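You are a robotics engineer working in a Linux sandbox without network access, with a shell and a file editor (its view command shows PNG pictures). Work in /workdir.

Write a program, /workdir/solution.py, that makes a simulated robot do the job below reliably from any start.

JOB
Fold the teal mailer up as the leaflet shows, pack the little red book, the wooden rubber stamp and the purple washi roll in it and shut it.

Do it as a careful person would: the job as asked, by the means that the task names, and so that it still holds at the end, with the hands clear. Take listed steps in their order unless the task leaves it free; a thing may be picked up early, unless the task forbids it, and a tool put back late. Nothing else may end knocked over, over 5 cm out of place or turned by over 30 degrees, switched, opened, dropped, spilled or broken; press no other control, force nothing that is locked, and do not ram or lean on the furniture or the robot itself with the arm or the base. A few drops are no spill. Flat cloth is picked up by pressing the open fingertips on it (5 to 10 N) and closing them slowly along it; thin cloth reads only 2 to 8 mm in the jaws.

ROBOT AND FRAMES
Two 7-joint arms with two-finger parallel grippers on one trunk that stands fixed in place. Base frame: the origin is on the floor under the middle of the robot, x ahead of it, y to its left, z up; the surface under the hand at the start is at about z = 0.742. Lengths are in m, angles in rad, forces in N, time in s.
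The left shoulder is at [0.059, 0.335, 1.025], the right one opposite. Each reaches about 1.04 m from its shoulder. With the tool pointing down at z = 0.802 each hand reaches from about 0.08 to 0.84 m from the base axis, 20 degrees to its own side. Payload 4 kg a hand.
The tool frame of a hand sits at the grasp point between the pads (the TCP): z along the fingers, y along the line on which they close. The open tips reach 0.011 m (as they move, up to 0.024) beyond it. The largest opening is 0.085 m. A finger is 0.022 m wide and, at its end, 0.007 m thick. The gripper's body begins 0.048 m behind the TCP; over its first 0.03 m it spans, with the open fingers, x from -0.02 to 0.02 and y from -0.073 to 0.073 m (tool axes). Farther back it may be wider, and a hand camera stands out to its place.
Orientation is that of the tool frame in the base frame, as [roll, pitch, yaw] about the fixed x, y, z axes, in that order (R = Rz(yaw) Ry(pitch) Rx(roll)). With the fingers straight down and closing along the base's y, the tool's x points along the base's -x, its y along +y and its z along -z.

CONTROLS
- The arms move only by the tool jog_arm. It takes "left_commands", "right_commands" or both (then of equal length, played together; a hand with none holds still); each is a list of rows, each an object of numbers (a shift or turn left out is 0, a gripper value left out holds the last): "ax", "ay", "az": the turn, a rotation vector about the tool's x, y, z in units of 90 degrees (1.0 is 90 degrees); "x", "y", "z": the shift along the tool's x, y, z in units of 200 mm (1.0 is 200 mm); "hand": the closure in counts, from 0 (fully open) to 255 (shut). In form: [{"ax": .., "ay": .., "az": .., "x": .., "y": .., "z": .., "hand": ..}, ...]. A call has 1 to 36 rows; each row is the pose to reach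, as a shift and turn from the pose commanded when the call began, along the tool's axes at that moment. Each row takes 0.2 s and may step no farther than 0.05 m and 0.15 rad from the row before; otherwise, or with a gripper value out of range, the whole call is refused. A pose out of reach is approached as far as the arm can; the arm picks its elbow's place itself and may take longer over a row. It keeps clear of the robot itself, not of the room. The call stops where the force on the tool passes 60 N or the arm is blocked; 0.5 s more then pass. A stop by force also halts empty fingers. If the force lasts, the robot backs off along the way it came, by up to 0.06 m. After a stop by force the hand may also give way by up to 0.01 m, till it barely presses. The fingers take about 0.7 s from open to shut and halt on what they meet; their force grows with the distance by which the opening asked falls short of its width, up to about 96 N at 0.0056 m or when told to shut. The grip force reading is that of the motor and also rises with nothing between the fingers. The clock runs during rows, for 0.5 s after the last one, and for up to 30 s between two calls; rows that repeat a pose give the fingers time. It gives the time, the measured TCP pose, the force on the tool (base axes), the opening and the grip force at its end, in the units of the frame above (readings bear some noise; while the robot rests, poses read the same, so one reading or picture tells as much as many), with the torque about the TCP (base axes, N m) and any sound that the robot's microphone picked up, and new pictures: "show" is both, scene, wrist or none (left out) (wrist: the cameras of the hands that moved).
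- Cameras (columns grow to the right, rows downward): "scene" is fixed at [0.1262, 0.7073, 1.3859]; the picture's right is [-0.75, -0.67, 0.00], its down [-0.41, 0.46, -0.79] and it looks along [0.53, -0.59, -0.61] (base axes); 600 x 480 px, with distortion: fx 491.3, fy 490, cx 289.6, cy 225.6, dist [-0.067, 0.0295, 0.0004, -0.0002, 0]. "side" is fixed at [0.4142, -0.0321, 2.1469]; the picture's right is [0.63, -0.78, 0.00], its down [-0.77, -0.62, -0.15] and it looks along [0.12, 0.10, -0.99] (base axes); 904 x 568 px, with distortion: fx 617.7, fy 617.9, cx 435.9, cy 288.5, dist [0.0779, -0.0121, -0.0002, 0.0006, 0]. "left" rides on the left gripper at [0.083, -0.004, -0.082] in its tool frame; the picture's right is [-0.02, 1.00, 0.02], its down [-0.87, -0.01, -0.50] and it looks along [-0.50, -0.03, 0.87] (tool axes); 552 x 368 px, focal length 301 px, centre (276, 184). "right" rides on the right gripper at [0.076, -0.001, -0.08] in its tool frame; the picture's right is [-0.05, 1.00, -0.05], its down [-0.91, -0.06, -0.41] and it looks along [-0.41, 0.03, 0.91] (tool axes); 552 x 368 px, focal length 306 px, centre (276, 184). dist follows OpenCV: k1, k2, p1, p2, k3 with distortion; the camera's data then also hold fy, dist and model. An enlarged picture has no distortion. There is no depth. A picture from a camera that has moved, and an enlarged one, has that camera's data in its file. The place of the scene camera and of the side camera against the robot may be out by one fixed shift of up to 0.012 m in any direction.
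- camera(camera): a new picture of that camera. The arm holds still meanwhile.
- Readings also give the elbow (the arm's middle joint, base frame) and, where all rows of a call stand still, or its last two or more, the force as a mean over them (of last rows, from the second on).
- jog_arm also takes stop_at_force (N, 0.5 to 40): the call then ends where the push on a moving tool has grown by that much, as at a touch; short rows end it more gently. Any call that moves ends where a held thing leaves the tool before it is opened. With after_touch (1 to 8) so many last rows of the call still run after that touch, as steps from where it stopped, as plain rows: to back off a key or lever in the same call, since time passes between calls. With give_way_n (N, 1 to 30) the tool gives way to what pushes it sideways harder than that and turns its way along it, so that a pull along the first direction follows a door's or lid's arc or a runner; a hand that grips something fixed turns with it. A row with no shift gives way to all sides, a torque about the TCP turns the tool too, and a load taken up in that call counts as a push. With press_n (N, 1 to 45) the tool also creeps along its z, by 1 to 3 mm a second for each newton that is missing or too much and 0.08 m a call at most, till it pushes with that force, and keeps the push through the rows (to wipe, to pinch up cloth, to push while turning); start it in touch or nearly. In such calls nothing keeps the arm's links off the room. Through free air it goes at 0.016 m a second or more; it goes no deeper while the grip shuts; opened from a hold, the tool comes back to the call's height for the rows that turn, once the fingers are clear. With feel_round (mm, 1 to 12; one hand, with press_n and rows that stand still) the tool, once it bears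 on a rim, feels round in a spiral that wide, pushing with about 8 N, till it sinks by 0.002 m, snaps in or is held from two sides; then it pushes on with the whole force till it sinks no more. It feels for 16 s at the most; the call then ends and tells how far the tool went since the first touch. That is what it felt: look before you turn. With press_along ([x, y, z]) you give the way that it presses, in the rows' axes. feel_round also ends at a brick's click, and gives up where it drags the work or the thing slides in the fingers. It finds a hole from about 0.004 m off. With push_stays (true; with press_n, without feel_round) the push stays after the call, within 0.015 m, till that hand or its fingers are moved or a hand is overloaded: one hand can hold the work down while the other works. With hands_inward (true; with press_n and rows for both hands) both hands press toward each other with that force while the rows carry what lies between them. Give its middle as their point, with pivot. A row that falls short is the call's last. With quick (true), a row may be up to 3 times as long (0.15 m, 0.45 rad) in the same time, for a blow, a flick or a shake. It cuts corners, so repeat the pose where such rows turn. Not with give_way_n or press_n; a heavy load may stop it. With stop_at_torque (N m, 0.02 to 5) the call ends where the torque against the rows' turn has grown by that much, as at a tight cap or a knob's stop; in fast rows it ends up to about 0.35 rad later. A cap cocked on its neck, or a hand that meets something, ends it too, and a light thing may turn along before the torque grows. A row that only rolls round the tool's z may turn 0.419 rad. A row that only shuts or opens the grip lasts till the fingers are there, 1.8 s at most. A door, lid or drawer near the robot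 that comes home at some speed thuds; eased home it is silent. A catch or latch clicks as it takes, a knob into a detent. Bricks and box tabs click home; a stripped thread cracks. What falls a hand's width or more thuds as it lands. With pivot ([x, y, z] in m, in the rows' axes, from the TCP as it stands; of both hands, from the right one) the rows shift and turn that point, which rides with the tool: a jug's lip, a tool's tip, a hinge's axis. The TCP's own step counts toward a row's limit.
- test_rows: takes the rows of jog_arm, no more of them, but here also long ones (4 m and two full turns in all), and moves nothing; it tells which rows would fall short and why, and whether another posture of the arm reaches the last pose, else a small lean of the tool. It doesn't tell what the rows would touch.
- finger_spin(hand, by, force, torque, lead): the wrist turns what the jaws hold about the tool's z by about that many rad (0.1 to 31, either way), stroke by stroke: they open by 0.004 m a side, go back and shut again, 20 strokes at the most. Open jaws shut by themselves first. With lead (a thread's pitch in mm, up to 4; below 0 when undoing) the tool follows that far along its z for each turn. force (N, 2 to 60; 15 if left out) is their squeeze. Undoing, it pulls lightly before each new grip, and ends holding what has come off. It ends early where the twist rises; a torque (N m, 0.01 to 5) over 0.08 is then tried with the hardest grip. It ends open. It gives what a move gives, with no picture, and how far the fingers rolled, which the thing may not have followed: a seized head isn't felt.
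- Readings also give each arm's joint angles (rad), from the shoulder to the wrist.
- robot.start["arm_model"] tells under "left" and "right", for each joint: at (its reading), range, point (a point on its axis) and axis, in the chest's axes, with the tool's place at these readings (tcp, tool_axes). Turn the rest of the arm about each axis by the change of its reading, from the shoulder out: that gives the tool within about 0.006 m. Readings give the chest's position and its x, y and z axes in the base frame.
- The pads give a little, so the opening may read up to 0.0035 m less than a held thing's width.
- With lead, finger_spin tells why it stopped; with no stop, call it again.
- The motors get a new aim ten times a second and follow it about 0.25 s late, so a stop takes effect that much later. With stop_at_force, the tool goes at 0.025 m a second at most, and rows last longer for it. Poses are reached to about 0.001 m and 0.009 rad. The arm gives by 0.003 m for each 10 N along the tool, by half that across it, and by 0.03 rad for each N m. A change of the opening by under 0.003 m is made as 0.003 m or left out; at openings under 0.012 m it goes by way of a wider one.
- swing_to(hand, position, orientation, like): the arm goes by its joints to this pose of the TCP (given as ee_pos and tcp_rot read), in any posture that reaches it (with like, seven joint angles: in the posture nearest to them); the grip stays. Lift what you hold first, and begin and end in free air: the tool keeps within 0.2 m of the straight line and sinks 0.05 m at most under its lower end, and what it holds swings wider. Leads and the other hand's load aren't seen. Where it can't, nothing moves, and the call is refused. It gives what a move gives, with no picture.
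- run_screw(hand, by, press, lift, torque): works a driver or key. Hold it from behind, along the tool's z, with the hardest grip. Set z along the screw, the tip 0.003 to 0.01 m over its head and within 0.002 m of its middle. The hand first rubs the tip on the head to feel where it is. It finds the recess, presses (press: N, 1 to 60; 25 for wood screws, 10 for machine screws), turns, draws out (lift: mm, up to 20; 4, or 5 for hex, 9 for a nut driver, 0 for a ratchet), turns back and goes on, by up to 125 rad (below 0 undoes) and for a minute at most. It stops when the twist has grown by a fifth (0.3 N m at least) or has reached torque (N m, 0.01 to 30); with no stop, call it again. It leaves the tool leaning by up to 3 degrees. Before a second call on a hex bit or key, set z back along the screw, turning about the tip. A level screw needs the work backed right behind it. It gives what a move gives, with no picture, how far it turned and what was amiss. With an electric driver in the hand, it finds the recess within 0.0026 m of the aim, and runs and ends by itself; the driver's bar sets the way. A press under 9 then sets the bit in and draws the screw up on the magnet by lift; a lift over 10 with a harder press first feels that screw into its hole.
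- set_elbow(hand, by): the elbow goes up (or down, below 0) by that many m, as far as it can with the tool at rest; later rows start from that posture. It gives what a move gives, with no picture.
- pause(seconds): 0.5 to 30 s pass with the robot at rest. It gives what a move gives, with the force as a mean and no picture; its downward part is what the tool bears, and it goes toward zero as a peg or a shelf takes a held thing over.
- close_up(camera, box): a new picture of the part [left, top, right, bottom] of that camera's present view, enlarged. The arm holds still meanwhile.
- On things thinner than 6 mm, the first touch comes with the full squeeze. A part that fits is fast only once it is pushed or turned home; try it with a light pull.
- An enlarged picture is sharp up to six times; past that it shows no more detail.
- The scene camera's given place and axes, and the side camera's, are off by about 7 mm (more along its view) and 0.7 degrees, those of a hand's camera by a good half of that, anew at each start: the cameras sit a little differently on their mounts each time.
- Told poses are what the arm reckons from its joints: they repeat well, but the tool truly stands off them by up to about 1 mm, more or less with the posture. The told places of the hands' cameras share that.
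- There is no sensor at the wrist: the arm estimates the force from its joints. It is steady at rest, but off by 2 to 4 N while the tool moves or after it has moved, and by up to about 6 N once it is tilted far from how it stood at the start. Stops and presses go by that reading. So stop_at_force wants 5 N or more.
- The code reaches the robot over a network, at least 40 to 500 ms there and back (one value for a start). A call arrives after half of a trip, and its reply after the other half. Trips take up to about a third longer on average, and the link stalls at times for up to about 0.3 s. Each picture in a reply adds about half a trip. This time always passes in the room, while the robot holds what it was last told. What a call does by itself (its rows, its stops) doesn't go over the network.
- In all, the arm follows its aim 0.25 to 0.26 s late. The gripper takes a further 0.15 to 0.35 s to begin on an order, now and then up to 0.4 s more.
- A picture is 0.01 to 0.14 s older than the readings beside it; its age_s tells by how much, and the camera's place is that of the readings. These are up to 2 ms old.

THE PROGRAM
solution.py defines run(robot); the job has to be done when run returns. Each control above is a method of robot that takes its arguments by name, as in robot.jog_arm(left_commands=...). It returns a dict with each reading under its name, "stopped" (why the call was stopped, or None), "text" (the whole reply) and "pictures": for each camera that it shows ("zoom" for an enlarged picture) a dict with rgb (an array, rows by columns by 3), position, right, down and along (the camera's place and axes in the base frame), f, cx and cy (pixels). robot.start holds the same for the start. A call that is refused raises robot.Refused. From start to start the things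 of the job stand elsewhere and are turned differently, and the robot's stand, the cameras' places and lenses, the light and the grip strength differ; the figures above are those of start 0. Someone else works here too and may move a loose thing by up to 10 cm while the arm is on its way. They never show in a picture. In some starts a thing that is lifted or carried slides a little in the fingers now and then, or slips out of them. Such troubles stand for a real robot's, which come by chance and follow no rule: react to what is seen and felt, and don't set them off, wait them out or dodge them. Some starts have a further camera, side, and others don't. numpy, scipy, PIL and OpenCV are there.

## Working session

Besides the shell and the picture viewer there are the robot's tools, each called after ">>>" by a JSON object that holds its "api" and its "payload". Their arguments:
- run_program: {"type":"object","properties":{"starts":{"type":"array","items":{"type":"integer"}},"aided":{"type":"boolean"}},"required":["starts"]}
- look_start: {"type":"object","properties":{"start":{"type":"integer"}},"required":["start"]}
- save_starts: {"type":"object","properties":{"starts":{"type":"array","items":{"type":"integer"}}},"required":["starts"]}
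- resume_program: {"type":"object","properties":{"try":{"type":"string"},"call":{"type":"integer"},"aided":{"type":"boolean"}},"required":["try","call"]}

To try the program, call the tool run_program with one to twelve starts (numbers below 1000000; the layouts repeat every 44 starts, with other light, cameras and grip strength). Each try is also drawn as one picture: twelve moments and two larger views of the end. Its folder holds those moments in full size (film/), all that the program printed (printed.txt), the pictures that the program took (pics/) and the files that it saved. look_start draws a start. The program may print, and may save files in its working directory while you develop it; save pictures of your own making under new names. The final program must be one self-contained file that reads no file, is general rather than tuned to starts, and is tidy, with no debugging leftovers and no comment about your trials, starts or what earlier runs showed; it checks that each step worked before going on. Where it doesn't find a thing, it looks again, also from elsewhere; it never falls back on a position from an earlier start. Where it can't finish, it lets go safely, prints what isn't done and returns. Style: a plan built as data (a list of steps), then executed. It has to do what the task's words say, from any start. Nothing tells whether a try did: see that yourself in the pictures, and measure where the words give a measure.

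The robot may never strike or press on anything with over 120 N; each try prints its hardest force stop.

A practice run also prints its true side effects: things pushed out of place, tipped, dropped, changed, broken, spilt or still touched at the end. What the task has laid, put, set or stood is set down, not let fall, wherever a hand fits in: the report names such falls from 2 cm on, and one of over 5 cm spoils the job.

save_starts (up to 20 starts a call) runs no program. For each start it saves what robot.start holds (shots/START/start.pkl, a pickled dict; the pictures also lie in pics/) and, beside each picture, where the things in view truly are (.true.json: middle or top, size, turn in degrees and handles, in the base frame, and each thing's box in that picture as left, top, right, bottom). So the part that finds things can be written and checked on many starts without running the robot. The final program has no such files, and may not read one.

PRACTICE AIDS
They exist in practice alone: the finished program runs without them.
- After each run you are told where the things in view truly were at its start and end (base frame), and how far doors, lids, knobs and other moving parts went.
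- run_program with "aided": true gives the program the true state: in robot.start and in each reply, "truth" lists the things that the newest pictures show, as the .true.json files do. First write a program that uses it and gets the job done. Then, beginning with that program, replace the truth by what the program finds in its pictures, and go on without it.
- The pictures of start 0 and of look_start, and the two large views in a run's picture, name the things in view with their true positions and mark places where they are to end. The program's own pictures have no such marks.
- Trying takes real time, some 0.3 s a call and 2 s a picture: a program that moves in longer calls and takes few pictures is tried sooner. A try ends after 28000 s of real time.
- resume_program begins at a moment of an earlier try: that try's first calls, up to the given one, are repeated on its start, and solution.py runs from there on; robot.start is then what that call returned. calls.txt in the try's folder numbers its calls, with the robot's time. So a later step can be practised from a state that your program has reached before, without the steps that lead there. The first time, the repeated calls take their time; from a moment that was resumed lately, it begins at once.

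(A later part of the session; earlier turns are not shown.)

```bash
cd /workdir && cat dev/harness.py; ls -d runs/05[3-9]* runs/060* | tr '\n' ' '; for d in runs/059_start*; do n=${d##*start}; dev/s 59 $n 25 28 | head -30; break; done
```

```text
# ================= dev harness
from scipy.optimize import least_squares
import pickle, base64, inspect, traceback, time
np.set_printoptions(precision=1, suppress=True, linewidth=200)
LOG = None; SHOWN={}
def log(*a):
    if LOG: print(*a, file=LOG, flush=True)
    else: print(*a)
def short(n): return ''.join(w[0] for w in n.split()) if ' ' in n else n
TRUE = {'front':'front wall','back':'back wall','lid':'lid','flap':'tuck flap'}
for s_ in SIDE:
    TRUE.update({s_+' front ear':s_+' front ear',s_+' back ear':s_+' back ear',s_+' outer':s_+' outer wall',s_+' top':s_+' wall top',s_+' inner':s_+' inner wall',s_+' wing':s_+' lid wing'})
def fmt(v,p=1): return '('+' '.join(f'{x:.{p}f}' for x in v)+')'
class Spy:
    def __init__(s, robot, calls=0):
        s.robot=robot; s.calls=calls; s.start=robot.start; s.Refused=robot.Refused; s.job=None; s.T={}; s.note(robot.start)
    def note(s,r):
        for t in r.get('truth') or []: s.T[t['name'].replace('teal mailer ','')]=t
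    def __getattr__(s,name):
        def call(**kw):
            r=getattr(s.robot,name)(**kw); s.calls+=1
            if name not in ('camera','close_up'): s.T={}
            s.note(r)
            if 'left_ee_pos' in r and s.job:
                H=s.job.hands; old=H.reading; H.reading=r; out=[]
                who=[f for f in inspect.stack(0)[1:6] if f.function not in ('go','go_together','call','send','swing')][0]
                for h in SIDE:
                    if h+'_commands' in kw or kw.get('hand')==h:
                        e=''
                        if h+'_commands' in kw:
                            c=kw[h+'_commands'][-1]; a=H.aim[h]; p=a.tcp+a.rotation@np.array([c['x'],c['y'],c['z']])*200
                            e=' e'+fmt((H.read_pose(h).tcp-p)@s.job.mailer.axes)
                        out.append(f"{h[0].upper()}{fmt(H.tips(h))}{e} F{fmt(H.force(h),0)} w{H.width(h):.1f}"+(f" g{r[h+'_gripper_force']:.0f}" if r[h+'_gripper_force']>2 and H.width(h)>.5 else '')+(' T'+fmt(np.array(r[h+'_wrist_torque'])@s.job.mailer.axes) if np.linalg.norm(r[h+'_wrist_torque'])>.9 else '')+(' J'+fmt(r[h+'_joint angles']) if r['stopped'] or 'approached as' in r['text'] else ''))
                    elif np.linalg.norm(H.force(h))>7: out.append(f"{h[0]}F{fmt(H.force(h),0)}")
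                H.reading=old
                log(f"{s.calls} {r['clock']:.0f}s {who.function}",*out)
                for l in r['text'].split('\n'):
                    if not l.startswith(('clock','left_','right_','chest')) and 'joints allow' not in l: log('   !',l[:200].split('; the commanded')[0])
            elif 'heard' in r['text']: log('   ! (in picture)',[l for l in r['text'].split('\n') if 'heard' in l])
            return r
        return call
def true_pose(T,m):
    ref={'back wall':(59,0),'front wall':(-59,0),'left outer wall':(0,98.2),'right outer wall':(0,-98.2)}
    pairs=[(v,np.array(T[n]['pivot'][:2])*1000) for n,v in ref.items() if n in T]
    if 'teal mailer' not in T: return None
    c=np.array(T['teal mailer']['centre'][:2])*1000; y=T['teal mailer']['yaw']+90; pairs.append(((0,0),c))
    def res(p): return np.r_[np.concatenate([p[:2]+turn(Z,p[2])[:2,:2]@v-w for v,w in pairs]),wrap(p[2]-y)]
    return least_squares(res,[*c,wrap(y)]).x
NAMES={'book':'little red book','stamp':'wooden rubber stamp','roll':'purple washi roll'}
def pack_view(v): return {**v.__dict__,'rgb':cv2.imencode('.jpg',v.rgb.round().astype(np.uint8),[cv2.IMWRITE_JPEG_QUALITY,98,cv2.IMWRITE_JPEG_SAMPLING_FACTOR,cv2.IMWRITE_JPEG_SAMPLING_FACTOR_444])[1]}
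JOB=[]; _follow=Tracker.follow; _find=find_thing; _place=Tracker.search_place
def truth_of(job):
    T=job.robot.T; p=true_pose(T,job.mailer)
    if p is None: return None
    m=job.mailer.bent(**{n:T[t]['now'] for n,t in TRUE.items() if t in T}); m.origin=np.array([*p[:2],job.true_z]); m.yaw=p[2]; return m
def follow(K,views,worked):
    if not JOB: return _follow(K,views,worked)
    job=JOB[0]; R=job.robot; m=job.mailer; t=truth_of(job); T=R.T; b=m.bent(); t0=time.process_time()
    pickle.dump(dict(state=K.state(),cov=K.covariance,views=[pack_view(v) for v in views],worked=worked,truth=t and t.__dict__),open(f'look_{R.calls:03d}.pkl','wb'))
    share=_follow(K,views,worked); o=[f"{R.calls}   LOOK moved{fmt([*b.from_base(m.origin)[:2],m.yaw-b.yaw],0)} {share:.2f}"]
    if t:
        e=[*t.from_base(m.origin)[:2],m.yaw-t.yaw]
        if np.abs(e).max()>1.2: o.append('ERR'+fmt(e))
        if abs(m.origin[2]-SHOWN.get('z',0))>.4: SHOWN['z']=m.origin[2]; o.append(f'zerr{m.origin[2]-t.origin[2]:.1f}')
        if T['teal mailer']['tilt']>1: o.append(f"tilt {T['teal mailer']['tilt']}")
    for n in TRUE:
        e=m.bend[n]-t.bend[n] if t else 0
        if abs(m.bend[n]-SHOWN.get(n,0))>3 or abs(e-SHOWN.get(n+'e',0))>4: SHOWN.update({n:m.bend[n],n+'e':e}); o.append(f"{short(n)}={m.bend[n]:.0f}"+(f'[{t.bend[n]:.0f}]' if abs(e)>2.5 else ''))
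    for k,n in NAMES.items():
        if t and n in T:
            c=t.from_base(np.array(T[n]['centre'])*1000)
            if abs(c[1])<100 and np.linalg.norm(c-SHOWN.get(k,0))>3: SHOWN[k]=c; o.append(k+fmt([*c,wrap(T[n]['yaw']-t.yaw,180)],0))
    if time.process_time()-t0>3: o.append(f'cpu{time.process_time()-t0:.0f}')
    log(*o); return share
def search_place(K,views): log('   LOST'); _place(K,views)
Tracker.follow=follow; Tracker.search_place=search_place
def find_thing(view,look,face,foot,reach):
    f=_find(view,look,face,foot,reach)
    if JOB:
        job=JOB[0]; R=job.robot; k=[k for k in LOOKS if LOOKS[k] is look][0]; t=R.T.get(NAMES[k])
        pickle.dump(dict(view=pack_view(view),name=k,foot=foot,reach=reach,truth=t),open(f'find_{R.calls:03d}_{k}.pkl','wb'))
        if not f: log(f"{R.calls}   FIND {k} NONE",t and fmt([*job.mailer.from_base(np.array(t['centre'])*1000),t['tilt']],0)); return f
        log(f"{R.calls}   FIND {k} {f.match:.2f} {fmt([*job.mailer.from_base(f.top),wrap(f.yaw-job.mailer.yaw,180)],0)} w{f.width:.1f}",*(['ERR'+fmt([*(f.top-np.array([*t['centre'][:2],t['foot_top_z'][1]])*1000)@job.mailer.axes,wrap(f.yaw-t['yaw']+90*(k=='stamp'),180)*(k!='roll'),f.width-t['size'][k!='stamp']*1000],0),f"tilt{t['tilt']}"*(t['tilt']>1)] if t else []))
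    return f
_ff=follow_face
def follow_face(a,b,thing):
    r=_ff(a,b,thing); job=JOB[0]; name=[k for k in job.things if job.things[k] is thing][0]; t=job.robot.T.get(NAMES[name])
    pickle.dump(dict(grip=pack_view(a),view=pack_view(b),thing=tuple(thing)),open(f'seat_{job.robot.calls:03d}_{name}.pkl','wb'))
    log(f'   SEAT {r[0]:.2f} scale - {r[1]}',t and fmt(job.mailer.from_base(np.array(t['centre'])*1000)-job.hands.tips('right'))+f" tilt {t['tilt']}"); return r
_fuller=box_is_fuller
def box_is_fuller(job):
    r=_fuller(job); log(f'   COVERED {job.covered:.0f} {r}'); return r
class DryJob(Job):
    def look(job,*a,**k): return 1
    def stands(job,*a,**k): return True
DRY_SKIP=('find_mailer','square_up','find_things')
def dump_state(job):
    H=job.hands; K=job.eyes.tracker
    return dict(calls=job.robot.calls,mailer=job.mailer.__dict__,aim={h:tuple(p) for h,p in H.aim.items()},reading={k:v for k,v in H.reading.items() if k not in('pictures','truth')},
        errors=K.errors,cov=K.covariance,first={c:{**v.__dict__,'rgb':None} for c,v in job.eyes.first.items()},things={k:tuple(t) for k,t in job.things.items()},
        extra={k:(tuple(v) if k=='tray' and v is not None else v) for k,v in job.__dict__.items() if k not in ('robot','mailer','hands','eyes','things')})
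def run(robot):
    global LOG
    LOG=open('log.txt','w'); st=pickle.loads(base64.b64decode(DEV_STATE)) if DEV_STATE else None
    spy=Spy(robot,st['calls'] if st else 0)
    spy.start={**st['reading'],'pictures':{}} if st else {**robot.start,'pictures':{c:p for c,p in robot.start['pictures'].items() if c!='side' or DEV_SIDE}}
    job=Job(spy); spy.job=job; JOB.append(job)
    if st:
        job.mailer.__dict__.update(st['mailer']); job.hands.aim={h:Pose(*p) for h,p in st['aim'].items()}; job.__dict__.update(st['extra']); job.tray=Tray(*job.tray); job.things={k:Thing(*t) for k,t in st['things'].items()}
        job.eyes.tracker.errors=st['errors']; job.eyes.tracker.covariance=st['cov']
        for c,d in st['first'].items(): job.eyes.first[c]=v=View.__new__(View); v.__dict__.update(d)
    elif 'teal mailer' in spy.T: T=spy.T; job.true_z=(sum(T['teal mailer']['foot_top_z'])+T['teal mailer']['centre'][2])/3*1000-1.5
    try:
        for i in range(DEV_FIRST,len(PLAN)+1):
            pickle.dump(dump_state(job),open(f'state_{i:02d}.pkl','wb'))
            if i>DEV_LAST or i==len(PLAN): break
            log(f'== {i} {PLAN[i].what}'); carry_out(job,PLAN[i])
    except Exception as e: log(traceback.format_exc()[-(200 if isinstance(e,Failed) else 900):]); print('EXC',i,e)
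runs/053_start106 runs/053_start113 runs/053_start132 runs/053_start138 runs/053_start144 runs/053_start158 runs/053_start49 runs/053_start54 runs/053_start65 runs/053_start69 runs/053_start72 runs/053_start75 runs/054_start106 runs/054_start132 runs/054_start138 runs/054_start150 runs/054_start176 runs/054_start69 runs/055_start157 runs/055_start161 runs/055_start162 runs/055_start164 runs/055_start165 runs/055_start182 runs/055_start183 runs/055_start186 runs/055_start188 runs/055_start194 runs/055_start197 runs/055_start220 runs/056_start34 runs/056_start35 runs/056_start36 runs/056_start37 runs/056_start38 runs/056_start39 runs/056_start40 runs/056_start41 runs/056_start42 runs/056_start43 runs/059_start10 runs/059_start125 runs/059_start23 runs/059_start26 runs/059_start33 runs/059_start34 runs/059_start37 runs/059_start78 runs/059_start81 runs/060_start441 runs/060_start442 runs/060_start443 runs/060_start444 runs/060_start445 runs/060_start448 runs/060_start449 runs/060_start451 runs/060_start453 runs/060_start454 runs/060_start474 runs/060_start477 # 059_start10
== 25 take hold of the lid
311 627s go_freely L(82.5 108.4 250.2) e(0.3 0.7 0.3) F(0 0 -1) w60.5
314 LOOK(1 1 0) 0.92 roll(27 -29 11 22)
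315 634s hold_flap L(80.3 61.4 235.4) e(0.8 1.5 0.9) F(-1 -1 0) w2.9 g48
318 LOOK(0 0 0) 0.93
== 26 fold the right wing in
319 644s go_freely R(128.9 -197.6 121.5) e(0.3 0.7 -0.3) F(-2 -1 -1) w64.1
320 645s go_freely R(134.4 -196.0 122.5) e(1.1 0.4 -0.1) F(-1 0 -1) w64.1
323 LOOK(0 -0 0) 0.91
324 655s fold_wing R(63.4 -57.8 131.0) e(0.1 0.4 0.3) F(-2 -3 0) w14.8
325 659s fold_wing R(63.4 -57.9 130.9) e(0.1 0.3 0.2) F(-2 -2 0) w14.8
326 663s fold_wing R(39.5 -178.5 133.7) e(-0.1 -0.2 0.1) F(0 -1 -1) w64.1
329 LOOK(2 0 0) 0.95 rw=95
== 27 change hands
330 667s go_freely R(83.7 -108.2 249.7) e(1.0 -0.4 0.1) F(-2 -1 0) w60.8
333 LOOK(1 0 0) 0.97
334 674s hold_flap R(79.4 -60.4 234.6) e(-0.2 -0.5 0.4) F(-4 -3 -1) w3.2 g49
335 678s leave_flap L(77.3 61.8 235.6) e(0.3 1.2 1.0) F(-1 -1 0) w30.1
336 681s leave_flap L(83.6 155.5 285.7) e(0.5 -0.2 0.6) F(0 -2 -1) w30.1
339 LOOK(1 1 0) 0.95 ERR(0.8 1.5 -0.1)
== 28 fold the left wing in
340 686s go_freely L(129.8 196.8 123.0) e(-0.0 0.4 0.9) F(-1 -2 2) w64.1
343 LOOK(0 0 0) 0.95 ERR(0.6 1.6 0.0)
344 696s fold_wing L(59.8 58.9 131.8) e(0.2 0.7 0.8) F(-2 2 2) w17.6
345 700s fold_wing L(60.0 58.9 131.6) e(0.3 0.7 0.7) F(-1 2 2) w17.6
346 704s fold_wing L(36.6 178.8 134.4) e(0.6 0.5 0.5) F(1 -1 1) w64.4
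349 LOOK(0 -0 0) 0.96 lw=91
```

```bash
cd /workdir && SIDE=1 dev/b2 && tail -3 solution.py
```

```text
            if i>DEV_LAST or i==len(PLAN): break
            log(f'== {i} {PLAN[i].what}'); carry_out(job,PLAN[i])
    except Exception as e: log(traceback.format_exc()[-(200 if isinstance(e,Failed) else 900):]); print('EXC',i,e)
```

>>> {"api": "run_program", "payload": {"starts": [445,15,16,17,19,20,22,24,27,28,31,5], "aided": true}}

```text
start 445: the program ran to its end; ended at 740 s after 394 calls; force stops 0; side effects: none; picture: runs/061_start445/film.png
truly, at the start (base frame, m): teal mailer middle [0.394, 0.298, 0.747], turned -110.0 degrees; little red book middle [0.528, -0.17, 0.759], turned 85.0 degrees; teal mailer inside top [0.398, 0.297, 0.748], turned -110.0 degrees; wooden rubber stamp middle [0.442, -0.129, 0.76], turned 106.0 degrees; purple washi roll middle [0.344, -0.139, 0.759], turned 135.0 degrees; teal mailer back wall middle [0.484, 0.265, 0.747], turned to -0.0 degrees (shut 90.0, open 0.0); teal mailer left back ear middle [0.524, 0.38, 0.747], turned to 0.0 degrees (shut 90.0, open 0.0); teal mailer lid middle [0.572, 0.233, 0.747], turned to -0.0 degrees (shut 90.0, open 0.0); teal mailer left lid wing middle [0.611, 0.34, 0.747], turned to 0.0 degrees (shut 90.0, open 0.0); teal mailer left outer wall middle [0.44, 0.425, 0.747], turned to -0.0 degrees (shut 90.0, open 0.0); teal mailer right back ear middle [0.441, 0.152, 0.747], turned to 0.0 degrees (shut 90.0, open 0.0); teal mailer left wall top middle [0.454, 0.462, 0.747], turned to 0.0 degrees (shut 90.0, open 0.0); teal mailer right lid wing middle [0.532, 0.126, 0.747], turned to 0.0 degrees (shut 90.0, open 0.0); teal mailer tuck flap middle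 [0.657, 0.202, 0.747], turned to -0.0 degrees (shut 90.0, open 0.0); order board middle [0.445, -0.152, 0.752], turned -93.0 degrees; teal mailer left inner wall middle [0.467, 0.499, 0.747], turned to 0.0 degrees (shut 90.0, open 0.0)
truly, at the end (base frame, m): teal mailer middle [0.498, 0.195, 0.747], turned -89.0 degrees; little red book middle [0.502, 0.241, 0.756], turned -1.0 degrees; teal mailer inside top [0.502, 0.195, 0.748], turned -89.0 degrees; wooden rubber stamp middle [0.474, 0.169, 0.757], turned 91.0 degrees; purple washi roll middle [0.525, 0.167, 0.756], turned 166.0 degrees; teal mailer left wall top middle [0.496, 0.29, 0.82], turned to 87.0 degrees (shut 90.0, open 0.0); teal mailer right wall top middle [0.499, 0.1, 0.82], turned to 86.5 degrees (shut 90.0, open 0.0); teal mailer left lid wing middle [0.498, 0.281, 0.79], turned to 93.5 degrees (shut 90.0, open 0.0); teal mailer lid middle [0.498, 0.195, 0.818], turned to 91.5 degrees (shut 90.0, open 0.0); teal mailer left front ear middle [0.463, 0.29, 0.782], turned to 89.5 degrees (shut 90.0, open 0.0); teal mailer right back ear middle [0.531, 0.101, 0.782], turned to 89.5 degrees (shut 90.0, open 0.0); teal mailer left inner wall middle [0.496, 0.287, 0.784], turned to 92.5 degrees (shut 90.0, open 0.0); teal mailer left outer wall middle [0.496, 0.294, 0.784], turned to 89.6 degrees (shut 90.0, open 0.0); teal mailer right outer wall middle [0.499, 0.097, 0.784], turned to 89.6 degrees (shut 90.0, open 0.0); teal mailer right lid wing middle [0.501, 0.11, 0.79], turned to 93.5 degrees (shut 90.0, open 0.0); teal mailer left back ear middle [0.528, 0.291, 0.782], turned to 89.5 degrees (shut 90.0, open 0.0)
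truly, parts that move: teal mailer back wall turns from 90 (shut) to 0 (open) degrees: -0 at the start, -0 to 163.3 on the way, 90.8 at the end; teal mailer left back ear turns from 90 (shut) to 0 (open) degrees: 0 at the start, -78.8 to 167.3 on the way, 89.5 at the end; teal mailer lid turns from 90 (shut) to 0 (open) degrees: -0 at the start, -26.6 to 91.5 on the way, 91.5 at the end; teal mailer left lid wing turns from 90 (shut) to 0 (open) degrees: 0 at the start, 0 to 159.6 on the way, 93.5 at the end; teal mailer left outer wall turns from 90 (shut) to 0 (open) degrees: -0 at the start, -0 to 90.4 on the way, 89.6 at the end; teal mailer right back ear turns from 90 (shut) to 0 (open) degrees: 0 at the start, -78.8 to 166.3 on the way, 89.5 at the end; teal mailer left wall top turns from 90 (shut) to 0 (open) degrees: 0 at the start, 0 to 99.1 on the way, 87 at the end; teal mailer right lid wing turns from 90 (shut) to 0 (open) degrees: 0 at the start, 0 to 159.9 on the way, 93.5 at the end

start 15: the program ran to its end; ended at 725 s after 388 calls; force stops 0; side effects: none; picture: runs/061_start15/film.png
truly, at the start (base frame, m): teal mailer middle [0.433, 0.219, 0.745], turned -113.0 degrees; little red book middle [0.491, -0.195, 0.757], turned -137.0 degrees; teal mailer inside top [0.436, 0.217, 0.746], turned -113.0 degrees; wooden rubber stamp middle [0.404, -0.219, 0.758], turned 100.0 degrees; purple washi roll middle [0.323, -0.184, 0.757], turned -97.0 degrees; order board middle [0.409, -0.196, 0.751], turned -89.0 degrees; folded red t-shirt middle [0.566, -0.391, 0.773]; folded red t-shirt middle [0.571, -0.384, 0.753]; teal mailer back wall middle [0.521, 0.181, 0.745], turned to -0.0 degrees (shut 90.0, open 0.0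); teal mailer left outer wall middle [0.486, 0.343, 0.745], turned to -0.0 degrees (shut 90.0, open 0.0); teal mailer left back ear middle [0.567, 0.293, 0.745], turned to 0.0 degrees (shut 90.0, open 0.0); teal mailer left wall top middle [0.502, 0.38, 0.745], turned to 0.0 degrees (shut 90.0, open 0.0); teal mailer front wall middle [0.345, 0.257, 0.745], turned to 0.0 degrees (shut 90.0, open 0.0); teal mailer left front ear middle [0.394, 0.368, 0.745], turned to -0.0 degrees (shut 90.0, open 0.0); teal mailer lid middle [0.607, 0.144, 0.745], turned to -0.0 degrees (shut 90.0, open 0.0); teal mailer left inner wall middle [0.518, 0.416, 0.745], turned to 0.0 degrees (shut 90.0, open 0.0)
truly, at the end (base frame, m): teal mailer middle [0.497, 0.205, 0.745], turned -89.0 degrees; little red book middle [0.498, 0.248, 0.754], turned 0.0 degrees; teal mailer inside top [0.501, 0.205, 0.746], turned -89.0 degrees; wooden rubber stamp middle [0.471, 0.175, 0.755], turned -89.0 degrees; purple washi roll middle [0.526, 0.174, 0.754], turned -67.0 degrees; teal mailer left wall top middle [0.495, 0.3, 0.818], turned to 88.1 degrees (shut 90.0, open 0.0); teal mailer right wall top middle [0.498, 0.109, 0.818], turned to 88.4 degrees (shut 90.0, open 0.0); teal mailer left lid wing middle [0.497, 0.29, 0.788], turned to 93.4 degrees (shut 90.0, open 0.0); teal mailer lid middle [0.497, 0.205, 0.816], turned to 91.5 degrees (shut 90.0, open 0.0); teal mailer right back ear middle [0.53, 0.11, 0.78], turned to 89.5 degrees (shut 90.0, open 0.0); teal mailer left front ear middle [0.463, 0.299, 0.78], turned to 89.5 degrees (shut 90.0, open 0.0); teal mailer left inner wall middle [0.495, 0.296, 0.782], turned to 91.4 degrees (shut 90.0, open 0.0); teal mailer left outer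 wall middle [0.495, 0.303, 0.782], turned to 89.6 degrees (shut 90.0, open 0.0); teal mailer right outer wall middle [0.498, 0.106, 0.782], turned to 89.6 degrees (shut 90.0, open 0.0); teal mailer right lid wing middle [0.499, 0.12, 0.788], turned to 94.2 degrees (shut 90.0, open 0.0); teal mailer right inner wall middle [0.498, 0.113, 0.782], turned to 91.0 degrees (shut 90.0, open 0.0)
truly, parts that move: teal mailer back wall turns from 90 (shut) to 0 (open) degrees: -0 at the start, -0 to 163.3 on the way, 90.8 at the end; teal mailer left outer wall turns from 90 (shut) to 0 (open) degrees: -0 at the start, -0 to 90.4 on the way, 89.6 at the end; teal mailer left back ear turns from 90 (shut) to 0 (open) degrees: 0 at the start, -78.8 to 165.7 on the way, 89.5 at the end; teal mailer left wall top turns from 90 (shut) to 0 (open) degrees: 0 at the start, 0 to 99.2 on the way, 88.1 at the end; teal mailer front wall turns from 90 (shut) to 0 (open) degrees: 0 at the start, 0 to 161.6 on the way, 89.4 at the end; teal mailer left front ear turns from 90 (shut) to 0 (open) degrees: -0 at the start, -78.9 to 171.9 on the way, 89.5 at the end; teal mailer lid turns from 90 (shut) to 0 (open) degrees: -0 at the start, -26.6 to 91.5 on the way, 91.5 at the end; teal mailer left inner wall turns from 90 (shut) to 0 (open) degrees: 0 at the start, 0 to 105.9 on the way, 91.4 at the end

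start 16: the program ran to its end; ended at 840 s after 389 calls; force stops 0; side effects: none; picture: runs/061_start16/film.png
truly, at the start (base frame, m): teal mailer middle [0.496, 0.224, 0.745], turned -95.0 degrees; little red book middle [0.649, -0.167, 0.757], turned -172.0 degrees; teal mailer inside top [0.5, 0.224, 0.746], turned -95.0 degrees; wooden rubber stamp middle [0.567, -0.193, 0.758], turned 50.0 degrees; purple washi roll middle [0.487, -0.179, 0.758], turned -75.0 degrees; order board middle [0.565, -0.174, 0.75], turned -80.0 degrees; teal mailer front wall middle [0.402, 0.233, 0.745], turned to 0.0 degrees (shut 90.0, open 0.0); teal mailer back wall middle [0.592, 0.216, 0.745], turned to -0.0 degrees (shut 90.0, open 0.0); teal mailer left outer wall middle [0.509, 0.359, 0.745], turned to -0.0 degrees (shut 90.0, open 0.0); teal mailer left front ear middle [0.414, 0.354, 0.745], turned to -0.0 degrees (shut 90.0, open 0.0); teal mailer right outer wall middle [0.484, 0.09, 0.745], turned to -0.0 degrees (shut 90.0, open 0.0); teal mailer left back ear middle [0.601, 0.337, 0.745], turned to 0.0 degrees (shut 90.0, open 0.0); teal mailer right front ear middle [0.392, 0.112, 0.745], turned to -0.0 degrees (shut 90.0, open 0.0); teal mailer right back ear middle [0.579, 0.095, 0.745], turned to 0.0 degrees (shut 90.0, open 0.0); teal mailer left wall top middle [0.512, 0.399, 0.745], turned to 0.0 degrees (shut 90.0, open 0.0); folded red t-shirt middle [0.673, -0.367, 0.773]
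truly, at the end (base frame, m): teal mailer middle [0.5, 0.204, 0.745], turned -91.0 degrees; little red book middle [0.507, 0.255, 0.755], turned -3.0 degrees; teal mailer inside top [0.504, 0.204, 0.746], turned -91.0 degrees; wooden rubber stamp middle [0.477, 0.177, 0.755], turned 89.0 degrees; purple washi roll middle [0.53, 0.174, 0.755], turned -46.0 degrees; teal mailer left wall top middle [0.502, 0.3, 0.818], turned to 87.3 degrees (shut 90.0, open 0.0); teal mailer right wall top middle [0.499, 0.109, 0.818], turned to 87.8 degrees (shut 90.0, open 0.0); teal mailer left lid wing middle [0.503, 0.289, 0.789], turned to 94.2 degrees (shut 90.0, open 0.0); teal mailer lid middle [0.501, 0.204, 0.816], turned to 91.5 degrees (shut 90.0, open 0.0); teal mailer left front ear middle [0.469, 0.3, 0.78], turned to 89.5 degrees (shut 90.0, open 0.0); teal mailer right back ear middle [0.531, 0.109, 0.78], turned to 89.5 degrees (shut 90.0, open 0.0); teal mailer left inner wall middle [0.502, 0.296, 0.782], turned to 92.1 degrees (shut 90.0, open 0.0); teal mailer left outer wall middle [0.502, 0.303, 0.782], turned to 89.6 degrees (shut 90.0, open 0.0); teal mailer right outer wall middle [0.499, 0.106, 0.782], turned to 89.6 degrees (shut 90.0, open 0.0); teal mailer right lid wing middle [0.501, 0.12, 0.788], turned to 94.8 degrees (shut 90.0, open 0.0); teal mailer left back ear middle [0.534, 0.299, 0.78], turned to 89.5 degrees (shut 90.0, open 0.0)
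truly, parts that move: teal mailer front wall turns from 90 (shut) to 0 (open) degrees: 0 at the start, 0 to 161.6 on the way, 89.4 at the end; teal mailer back wall turns from 90 (shut) to 0 (open) degrees: -0 at the start, -0 to 162.9 on the way, 90.8 at the end; teal mailer left outer wall turns from 90 (shut) to 0 (open) degrees: -0 at the start, -0 to 90.4 on the way, 89.6 at the end; teal mailer left front ear turns from 90 (shut) to 0 (open) degrees: -0 at the start, -78.9 to 172 on the way, 89.5 at the end; teal mailer right outer wall turns from 90 (shut) to 0 (open) degrees: -0 at the start, -0 to 90.4 on the way, 89.6 at the end; teal mailer left back ear turns from 90 (shut) to 0 (open) degrees: 0 at the start, -78.8 to 165.1 on the way, 89.5 at the end; teal mailer right front ear turns from 90 (shut) to 0 (open) degrees: -0 at the start, -78.9 to 171.6 on the way, 89.5 at the end; teal mailer right back ear turns from 90 (shut) to 0 (open) degrees: 0 at the start, -78.8 to 162.5 on the way, 89.5 at the end

start 17: the program ran to its end; ended at 772 s after 381 calls; force stops 0; side effects: none; picture: runs/061_start17/film.png
truly, at the start (base frame, m): teal mailer middle [0.342, 0.246, 0.737], turned -99.0 degrees; little red book middle [0.489, -0.152, 0.749], turned -51.0 degrees; teal mailer inside top [0.346, 0.246, 0.738], turned -99.0 degrees; wooden rubber stamp middle [0.403, -0.179, 0.75], turned 101.0 degrees; purple washi roll middle [0.338, -0.152, 0.75], turned 165.0 degrees; teal mailer back wall middle [0.437, 0.232, 0.737], turned to -0.0 degrees (shut 90.0, open 0.0); teal mailer lid middle [0.529, 0.218, 0.737], turned to -0.0 degrees (shut 90.0, open 0.0); teal mailer left back ear middle [0.453, 0.353, 0.737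], turned to 0.0 degrees (shut 90.0, open 0.0); teal mailer left lid wing middle [0.546, 0.331, 0.737], turned to 0.0 degrees (shut 90.0, open 0.0); order board middle [0.407, -0.154, 0.742], turned -88.0 degrees; teal mailer left outer wall middle [0.362, 0.38, 0.737], turned to -0.0 degrees (shut 90.0, open 0.0); teal mailer tuck flap middle [0.618, 0.205, 0.737], turned to -0.0 degrees (shut 90.0, open 0.0); teal mailer right back ear middle [0.417, 0.112, 0.737], turned to 0.0 degrees (shut 90.0, open 0.0); teal mailer right lid wing middle [0.512, 0.105, 0.737], turned to 0.0 degrees (shut 90.0, open 0.0); teal mailer left wall top middle [0.368, 0.419, 0.737], turned to 0.0 degrees (shut 90.0, open 0.0); teal mailer right inner wall middle [0.31, 0.035, 0.737], turned to 0.0 degrees (shut 90.0, open 0.0)
truly, at the end (base frame, m): teal mailer middle [0.494, 0.199, 0.737], turned -92.0 degrees; little red book middle [0.499, 0.243, 0.746], turned -2.0 degrees; teal mailer inside top [0.498, 0.199, 0.738], turned -92.0 degrees; wooden rubber stamp middle [0.469, 0.173, 0.747], turned 88.0 degrees; purple washi roll middle [0.52, 0.169, 0.747], turned -167.0 degrees; teal mailer left wall top middle [0.497, 0.295, 0.81], turned to 87.8 degrees (shut 90.0, open 0.0); teal mailer right wall top middle [0.491, 0.104, 0.81], turned to 87.4 degrees (shut 90.0, open 0.0); teal mailer left lid wing middle [0.498, 0.284, 0.78], turned to 94.0 degrees (shut 90.0, open 0.0); teal mailer lid middle [0.494, 0.199, 0.807], turned to 91.5 degrees (shut 90.0, open 0.0); teal mailer right back ear middle [0.523, 0.103, 0.771], turned to 89.5 degrees (shut 90.0, open 0.0); teal mailer left front ear middle [0.464, 0.295, 0.772], turned to 89.5 degrees (shut 90.0, open 0.0); teal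 mailer left inner wall middle [0.497, 0.291, 0.774], turned to 91.7 degrees (shut 90.0, open 0.0); teal mailer left outer wall middle [0.497, 0.298, 0.773], turned to 89.6 degrees (shut 90.0, open 0.0); teal mailer right outer wall middle [0.491, 0.101, 0.773], turned to 89.6 degrees (shut 90.0, open 0.0); teal mailer right lid wing middle [0.493, 0.114, 0.78], turned to 92.4 degrees (shut 90.0, open 0.0); teal mailer right inner wall middle [0.491, 0.108, 0.774], turned to 92.1 degrees (shut 90.0, open 0.0)
truly, parts that move: teal mailer back wall turns from 90 (shut) to 0 (open) degrees: -0 at the start, -0 to 163 on the way, 90.8 at the end; teal mailer lid turns from 90 (shut) to 0 (open) degrees: -0 at the start, -40.9 to 91.5 on the way, 91.5 at the end; teal mailer left back ear turns from 90 (shut) to 0 (open) degrees: 0 at the start, -78.8 to 164.1 on the way, 89.5 at the end; teal mailer left lid wing turns from 90 (shut) to 0 (open) degrees: 0 at the start, 0 to 160.5 on the way, 94 at the end; teal mailer left outer wall turns from 90 (shut) to 0 (open) degrees: -0 at the start, -0 to 90.4 on the way, 89.6 at the end; teal mailer tuck flap turns from 90 (shut) to 0 (open) degrees: -0 at the start, -1.1 to 123.4 on the way, 88.1 at the end; teal mailer right back ear turns from 90 (shut) to 0 (open) degrees: 0 at the start, -78.8 to 162.3 on the way, 89.5 at the end; teal mailer right lid wing turns from 90 (shut) to 0 (open) degrees: 0 at the start, 0 to 161.7 on the way, 92.4 at the end

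start 19: the program ran to its end; ended at 797 s after 448 calls; force stops 0; side effects: none; picture: runs/061_start19/film.png
truly, at the start (base frame, m): teal mailer middle [0.447, 0.197, 0.748], turned -101.0 degrees; little red book middle [0.518, -0.193, 0.761], turned 11.0 degrees; teal mailer inside top [0.451, 0.196, 0.749], turned -101.0 degrees; wooden rubber stamp middle [0.434, -0.196, 0.761], turned -85.0 degrees; purple washi roll middle [0.362, -0.186, 0.76], turned -4.0 degrees; teal mailer back wall middle [0.541, 0.179, 0.748], turned to -0.0 degrees (shut 90.0, open 0.0); teal mailer left back ear middle [0.562, 0.299, 0.748], turned to 0.0 degrees (shut 90.0, open 0.0); teal mailer left outer wall middle [0.472, 0.33, 0.748], turned to -0.0 degrees (shut 90.0, open 0.0); order board middle [0.432, -0.212, 0.754], turned -93.0 degrees; teal mailer lid middle [0.633, 0.162, 0.748], turned to -0.0 degrees (shut 90.0, open 0.0); teal mailer front wall middle [0.353, 0.215, 0.748], turned to 0.0 degrees (shut 90.0, open 0.0); teal mailer left wall top middle [0.479, 0.369, 0.748], turned to 0.0 degrees (shut 90.0, open 0.0); teal mailer right back ear middle [0.517, 0.06, 0.748], turned to 0.0 degrees (shut 90.0, open 0.0); teal mailer left lid wing middle [0.654, 0.274, 0.748], turned to 0.0 degrees (shut 90.0, open 0.0); teal mailer left front ear middle [0.377, 0.334, 0.748], turned to -0.0 degrees (shut 90.0, open 0.0); teal mailer right outer wall middle [0.422, 0.065, 0.748], turned to -0.0 degrees (shut 90.0, open 0.0)
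truly, at the end (base frame, m): teal mailer middle [0.498, 0.202, 0.748], turned -92.0 degrees; little red book middle [0.502, 0.251, 0.757], turned 176.0 degrees; teal mailer inside top [0.502, 0.202, 0.749], turned -92.0 degrees; wooden rubber stamp middle [0.473, 0.176, 0.758], turned -92.0 degrees; purple washi roll middle [0.525, 0.171, 0.757], turned 24.0 degrees; teal mailer left wall top middle [0.501, 0.297, 0.821], turned to 86.9 degrees (shut 90.0, open 0.0); teal mailer right wall top middle [0.496, 0.107, 0.821], turned to 87.0 degrees (shut 90.0, open 0.0); teal mailer left lid wing middle [0.503, 0.287, 0.791], turned to 94.0 degrees (shut 90.0, open 0.0); teal mailer lid middle [0.499, 0.202, 0.819], turned to 91.5 degrees (shut 90.0, open 0.0); teal mailer left front ear middle [0.468, 0.298, 0.783], turned to 89.5 degrees (shut 90.0, open 0.0); teal mailer left inner wall middle [0.501, 0.293, 0.785], turned to 92.5 degrees (shut 90.0, open 0.0); teal mailer right back ear middle [0.528, 0.106, 0.783], turned to 89.5 degrees (shut 90.0, open 0.0); teal mailer left outer wall middle [0.501, 0.3, 0.785], turned to 89.6 degrees (shut 90.0, open 0.0); teal mailer left back ear middle [0.533, 0.296, 0.783], turned to 89.5 degrees (shut 90.0, open 0.0); teal mailer right outer wall middle [0.496, 0.103, 0.785], turned to 89.6 degrees (shut 90.0, open 0.0); teal mailer right lid wing middle [0.498, 0.116, 0.791], turned to 93.2 degrees (shut 90.0, open 0.0)
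truly, parts that move: teal mailer back wall turns from 90 (shut) to 0 (open) degrees: -0 at the start, -0 to 161.9 on the way, 90.8 at the end; teal mailer left back ear turns from 90 (shut) to 0 (open) degrees: 0 at the start, -76.1 to 166.1 on the way, 89.5 at the end; teal mailer left outer wall turns from 90 (shut) to 0 (open) degrees: -0 at the start, -0 to 90.4 on the way, 89.6 at the end; teal mailer lid turns from 90 (shut) to 0 (open) degrees: -0 at the start, -24.1 to 91.5 on the way, 91.5 at the end; teal mailer front wall turns from 90 (shut) to 0 (open) degrees: 0 at the start, 0 to 161.7 on the way, 89.4 at the end; teal mailer left wall top turns from 90 (shut) to 0 (open) degrees: 0 at the start, 0 to 99.1 on the way, 86.9 at the end; teal mailer right back ear turns from 90 (shut) to 0 (open) degrees: 0 at the start, -76.1 to 162 on the way, 89.5 at the end; teal mailer left lid wing turns from 90 (shut) to 0 (open) degrees: 0 at the start, 0 to 160.7 on the way, 94 at the end

start 20: the program ran to its end; ended at 671 s after 383 calls; force stops 0; side effects: none; picture: runs/061_start20/film.png
truly, at the start (base frame, m): teal mailer middle [0.413, 0.217, 0.748], turned -74.0 degrees; little red book middle [0.537, -0.225, 0.761], turned -95.0 degrees; teal mailer inside top [0.417, 0.218, 0.749], turned -74.0 degrees; wooden rubber stamp middle [0.46, -0.218, 0.761], turned 163.0 degrees; purple washi roll middle [0.389, -0.205, 0.761], turned 3.0 degrees; teal mailer back wall middle [0.505, 0.244, 0.748], turned to -0.0 degrees (shut 90.0, open 0.0); teal mailer left back ear middle [0.469, 0.36, 0.748], turned to 0.0 degrees (shut 90.0, open 0.0); teal mailer lid middle [0.595, 0.27, 0.748], turned to -0.0 degrees (shut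 90.0, open 0.0); order board middle [0.46, -0.218, 0.754], turned -95.0 degrees; teal mailer left outer wall middle [0.375, 0.346, 0.748], turned to -0.0 degrees (shut 90.0, open 0.0); teal mailer right back ear middle [0.538, 0.127, 0.748], turned to 0.0 degrees (shut 90.0, open 0.0); teal mailer left lid wing middle [0.563, 0.38, 0.748], turned to 0.0 degrees (shut 90.0, open 0.0); teal mailer left wall top middle [0.364, 0.385, 0.748], turned to 0.0 degrees (shut 90.0, open 0.0); teal mailer front wall middle [0.322, 0.19, 0.748], turned to 0.0 degrees (shut 90.0, open 0.0); teal mailer right outer wall middle [0.451, 0.087, 0.748], turned to -0.0 degrees (shut 90.0, open 0.0); teal mailer right lid wing middle [0.627, 0.16, 0.748], turned to 0.0 degrees (shut 90.0, open 0.0)
truly, at the end (base frame, m): teal mailer middle [0.505, 0.199, 0.748], turned -90.0 degrees; little red book middle [0.505, 0.249, 0.758], turned 178.0 degrees; teal mailer inside top [0.509, 0.198, 0.749], turned -90.0 degrees; wooden rubber stamp middle [0.476, 0.171, 0.758], turned -91.0 degrees; purple washi roll middle [0.53, 0.169, 0.758], turned 33.0 degrees; teal mailer left wall top middle [0.505, 0.294, 0.821], turned to 89.1 degrees (shut 90.0, open 0.0); teal mailer right wall top middle [0.504, 0.103, 0.821], turned to 86.4 degrees (shut 90.0, open 0.0); teal mailer left lid wing middle [0.507, 0.284, 0.791], turned to 93.7 degrees (shut 90.0, open 0.0); teal mailer lid middle [0.505, 0.199, 0.819], turned to 91.5 degrees (shut 90.0, open 0.0); teal mailer left front ear middle [0.473, 0.294, 0.783], turned to 89.5 degrees (shut 90.0, open 0.0); teal mailer right back ear middle [0.536, 0.103, 0.783], turned to 89.5 degrees (shut 90.0, open 0.0); teal mailer left inner wall middle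 [0.505, 0.29, 0.785], turned to 90.4 degrees (shut 90.0, open 0.0); teal mailer left outer wall middle [0.505, 0.297, 0.785], turned to 89.6 degrees (shut 90.0, open 0.0); teal mailer right outer wall middle [0.504, 0.1, 0.785], turned to 89.6 degrees (shut 90.0, open 0.0); teal mailer right lid wing middle [0.506, 0.113, 0.791], turned to 93.6 degrees (shut 90.0, open 0.0); teal mailer left back ear middle [0.537, 0.293, 0.783], turned to 89.5 degrees (shut 90.0, open 0.0)
truly, parts that move: teal mailer back wall turns from 90 (shut) to 0 (open) degrees: -0 at the start, -0 to 163.2 on the way, 90.8 at the end; teal mailer left back ear turns from 90 (shut) to 0 (open) degrees: 0 at the start, -78.8 to 169 on the way, 89.5 at the end; teal mailer lid turns from 90 (shut) to 0 (open) degrees: -0 at the start, -26.6 to 91.5 on the way, 91.5 at the end; teal mailer left outer wall turns from 90 (shut) to 0 (open) degrees: -0 at the start, -0 to 90.4 on the way, 89.6 at the end; teal mailer right back ear turns from 90 (shut) to 0 (open) degrees: 0 at the start, -78.8 to 165 on the way, 89.5 at the end; teal mailer left lid wing turns from 90 (shut) to 0 (open) degrees: 0 at the start, 0 to 160.4 on the way, 93.7 at the end; teal mailer left wall top turns from 90 (shut) to 0 (open) degrees: 0 at the start, 0 to 99.1 on the way, 89.1 at the end; teal mailer front wall turns from 90 (shut) to 0 (open) degrees: 0 at the start, 0 to 161.6 on the way, 89.4 at the end

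start 22: the program ran to its end; ended at 683 s after 395 calls; force stops 0; side effects: none; picture: runs/061_start22/film.png
truly, at the start (base frame, m): teal mailer middle [0.348, 0.25, 0.733], turned -80.0 degrees; little red book middle [0.513, -0.145, 0.745], turned 85.0 degrees; teal mailer inside top [0.352, 0.25, 0.734], turned -80.0 degrees; wooden rubber stamp middle [0.44, -0.14, 0.745], turned -78.0 degrees; purple washi roll middle [0.352, -0.157, 0.745], turned 4.0 degrees; teal mailer lid middle [0.535, 0.284, 0.733], turned to -0.0 degrees (shut 90.0, open 0.0); teal mailer left lid wing middle [0.514, 0.396, 0.733], turned to 0.0 degrees (shut 90.0, open 0.0); teal mailer tuck flap middle [0.623, 0.3, 0.733], turned to -0.0 degrees (shut 90.0, open 0.0); teal mailer back wall middle [0.442, 0.267, 0.733], turned to -0.0 degrees (shut 90.0, open 0.0); teal mailer left back ear middle [0.419, 0.386, 0.733], turned to 0.0 degrees (shut 90.0, open 0.0); teal mailer right lid wing middle [0.555, 0.172, 0.733], turned to 0.0 degrees (shut 90.0, open 0.0); teal mailer right back ear middle [0.463, 0.147, 0.733], turned to 0.0 degrees (shut 90.0, open 0.0); order board middle [0.445, -0.131, 0.738], turned -88.0 degrees; teal mailer left outer wall middle [0.324, 0.382, 0.733], turned to -0.0 degrees (shut 90.0, open 0.0); teal mailer left wall top middle [0.316, 0.422, 0.733], turned to 0.0 degrees (shut 90.0, open 0.0); teal mailer left inner wall middle [0.309, 0.46, 0.733], turned to 0.0 degrees (shut 90.0, open 0.0)
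truly, at the end (base frame, m): teal mailer middle [0.501, 0.199, 0.733], turned -91.0 degrees; little red book middle [0.505, 0.245, 0.743], turned -2.0 degrees; teal mailer inside top [0.505, 0.199, 0.734], turned -91.0 degrees; wooden rubber stamp middle [0.477, 0.173, 0.743], turned -90.0 degrees; purple washi roll middle [0.528, 0.171, 0.743], turned 34.0 degrees; teal mailer left wall top middle [0.502, 0.295, 0.806], turned to 89.6 degrees (shut 90.0, open 0.0); teal mailer right wall top middle [0.499, 0.104, 0.806], turned to 85.5 degrees (shut 90.0, open 0.0); teal mailer left lid wing middle [0.502, 0.285, 0.778], turned to 92.7 degrees (shut 90.0, open 0.0); teal mailer right back ear middle [0.531, 0.104, 0.767], turned to 89.5 degrees (shut 90.0, open 0.0); teal mailer lid middle [0.501, 0.199, 0.805], turned to 89.9 degrees (shut 90.0, open 0.0); teal mailer left front ear middle [0.469, 0.295, 0.768], turned to 89.5 degrees (shut 90.0, open 0.0); teal mailer left inner wall middle [0.502, 0.291, 0.77], turned to 89.8 degrees (shut 90.0, open 0.0); teal mailer left outer wall middle [0.502, 0.298, 0.769], turned to 89.6 degrees (shut 90.0, open 0.0); teal mailer right outer wall middle [0.499, 0.101, 0.769], turned to 89.6 degrees (shut 90.0, open 0.0); teal mailer right lid wing middle [0.501, 0.114, 0.778], turned to 93.6 degrees (shut 90.0, open 0.0); teal mailer right inner wall middle [0.5, 0.108, 0.77], turned to 93.9 degrees (shut 90.0, open 0.0)
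truly, parts that move: teal mailer lid turns from 90 (shut) to 0 (open) degrees: -0 at the start, -24.3 to 91.5 on the way, 89.9 at the end; teal mailer left lid wing turns from 90 (shut) to 0 (open) degrees: 0 at the start, 0 to 158.6 on the way, 92.7 at the end; teal mailer tuck flap turns from 90 (shut) to 0 (open) degrees: -0 at the start, -0.6 to 122.5 on the way, 89.8 at the end; teal mailer back wall turns from 90 (shut) to 0 (open) degrees: -0 at the start, -0 to 162 on the way, 90.8 at the end; teal mailer left back ear turns from 90 (shut) to 0 (open) degrees: 0 at the start, -75.8 to 164.6 on the way, 89.5 at the end; teal mailer right lid wing turns from 90 (shut) to 0 (open) degrees: 0 at the start, 0 to 160.2 on the way, 93.6 at the end; teal mailer right back ear turns from 90 (shut) to 0 (open) degrees: 0 at the start, -75.8 to 162.3 on the way, 89.5 at the end; teal mailer left outer wall turns from 90 (shut) to 0 (open) degrees: -0 at the start, -0 to 90.4 on the way, 89.6 at the end

start 24: the program ran to its end; ended at 812 s after 396 calls; force stops 1, the hardest at 60 N; side effects: none; picture: runs/061_start24/film.png
truly, at the start (base frame, m): teal mailer middle [0.406, 0.229, 0.734], turned -57.0 degrees; little red book middle [0.526, -0.213, 0.748], turned 92.0 degrees; teal mailer inside top [0.41, 0.231, 0.736], turned -57.0 degrees; wooden rubber stamp middle [0.453, -0.24, 0.748], turned 51.0 degrees; purple washi roll middle [0.38, -0.222, 0.747], turned 140.0 degrees; order board middle [0.449, -0.225, 0.74], turned -88.0 degrees; folded red t-shirt middle [0.583, -0.413, 0.762]; teal mailer back wall middle [0.487, 0.281, 0.734], turned to -0.0 degrees (shut 90.0, open 0.0); folded red t-shirt middle [0.589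, -0.407, 0.743]; teal mailer right back ear middle [0.551, 0.177, 0.734], turned to 0.0 degrees (shut 90.0, open 0.0); teal mailer lid middle [0.566, 0.331, 0.734], turned to -0.0 degrees (shut 90.0, open 0.0); teal mailer right outer wall middle [0.479, 0.115, 0.734], turned to -0.0 degrees (shut 90.0, open 0.0); teal mailer right lid wing middle [0.627, 0.234, 0.734], turned to 0.0 degrees (shut 90.0, open 0.0); teal mailer left back ear middle [0.42, 0.382, 0.734], turned to 0.0 degrees (shut 90.0, open 0.0); teal mailer right wall top middle [0.5, 0.082, 0.734], turned to 0.0 degrees (shut 90.0, open 0.0); teal mailer front wall middle [0.326, 0.178, 0.734], turned to 0.0 degrees (shut 90.0, open 0.0)
truly, at the end (base frame, m): teal mailer middle [0.499, 0.198, 0.734], turned -89.0 degrees; little red book middle [0.501, 0.249, 0.744], turned -1.0 degrees; teal mailer inside top [0.503, 0.199, 0.736], turned -89.0 degrees; wooden rubber stamp middle [0.474, 0.17, 0.744], turned 91.0 degrees; purple washi roll middle [0.527, 0.169, 0.743], turned 170.0 degrees; teal mailer left wall top middle [0.497, 0.294, 0.807], turned to 87.9 degrees (shut 90.0, open 0.0); teal mailer right wall top middle [0.501, 0.103, 0.807], turned to 88.2 degrees (shut 90.0, open 0.0); teal mailer left lid wing middle [0.499, 0.283, 0.778], turned to 94.7 degrees (shut 90.0, open 0.0); teal mailer lid middle [0.499, 0.198, 0.805], turned to 91.5 degrees (shut 90.0, open 0.0); teal mailer left front ear middle [0.464, 0.293, 0.77], turned to 89.5 degrees (shut 90.0, open 0.0); teal mailer right back ear middle [0.532, 0.104, 0.769], turned to 89.5 degrees (shut 90.0, open 0.0); teal mailer left inner wall middle [0.497, 0.29, 0.772], turned to 91.6 degrees (shut 90.0, open 0.0); teal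 mailer left outer wall middle [0.497, 0.297, 0.771], turned to 89.6 degrees (shut 90.0, open 0.0); teal mailer right outer wall middle [0.501, 0.1, 0.771], turned to 89.6 degrees (shut 90.0, open 0.0); teal mailer right lid wing middle [0.502, 0.113, 0.778], turned to 93.2 degrees (shut 90.0, open 0.0); teal mailer right inner wall middle [0.5, 0.107, 0.771], turned to 91.3 degrees (shut 90.0, open 0.0)
truly, parts that move: teal mailer back wall turns from 90 (shut) to 0 (open) degrees: -0 at the start, -0 to 163.2 on the way, 90.8 at the end; teal mailer right back ear turns from 90 (shut) to 0 (open) degrees: 0 at the start, -78.8 to 164.7 on the way, 89.5 at the end; teal mailer lid turns from 90 (shut) to 0 (open) degrees: -0 at the start, -26.5 to 91.5 on the way, 91.5 at the end; teal mailer right outer wall turns from 90 (shut) to 0 (open) degrees: -0 at the start, -0 to 90.4 on the way, 89.6 at the end; teal mailer right lid wing turns from 90 (shut) to 0 (open) degrees: 0 at the start, 0 to 159.7 on the way, 93.2 at the end; teal mailer left back ear turns from 90 (shut) to 0 (open) degrees: 0 at the start, -78.8 to 166.3 on the way, 89.5 at the end; teal mailer right wall top turns from 90 (shut) to 0 (open) degrees: 0 at the start, -0.4 to 99.2 on the way, 88.2 at the end; teal mailer front wall turns from 90 (shut) to 0 (open) degrees: 0 at the start, 0 to 161.7 on the way, 89.4 at the end

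start 27: the program ran to its end; ended at 731 s after 379 calls; force stops 0; side effects: none; picture: runs/061_start27/film.png
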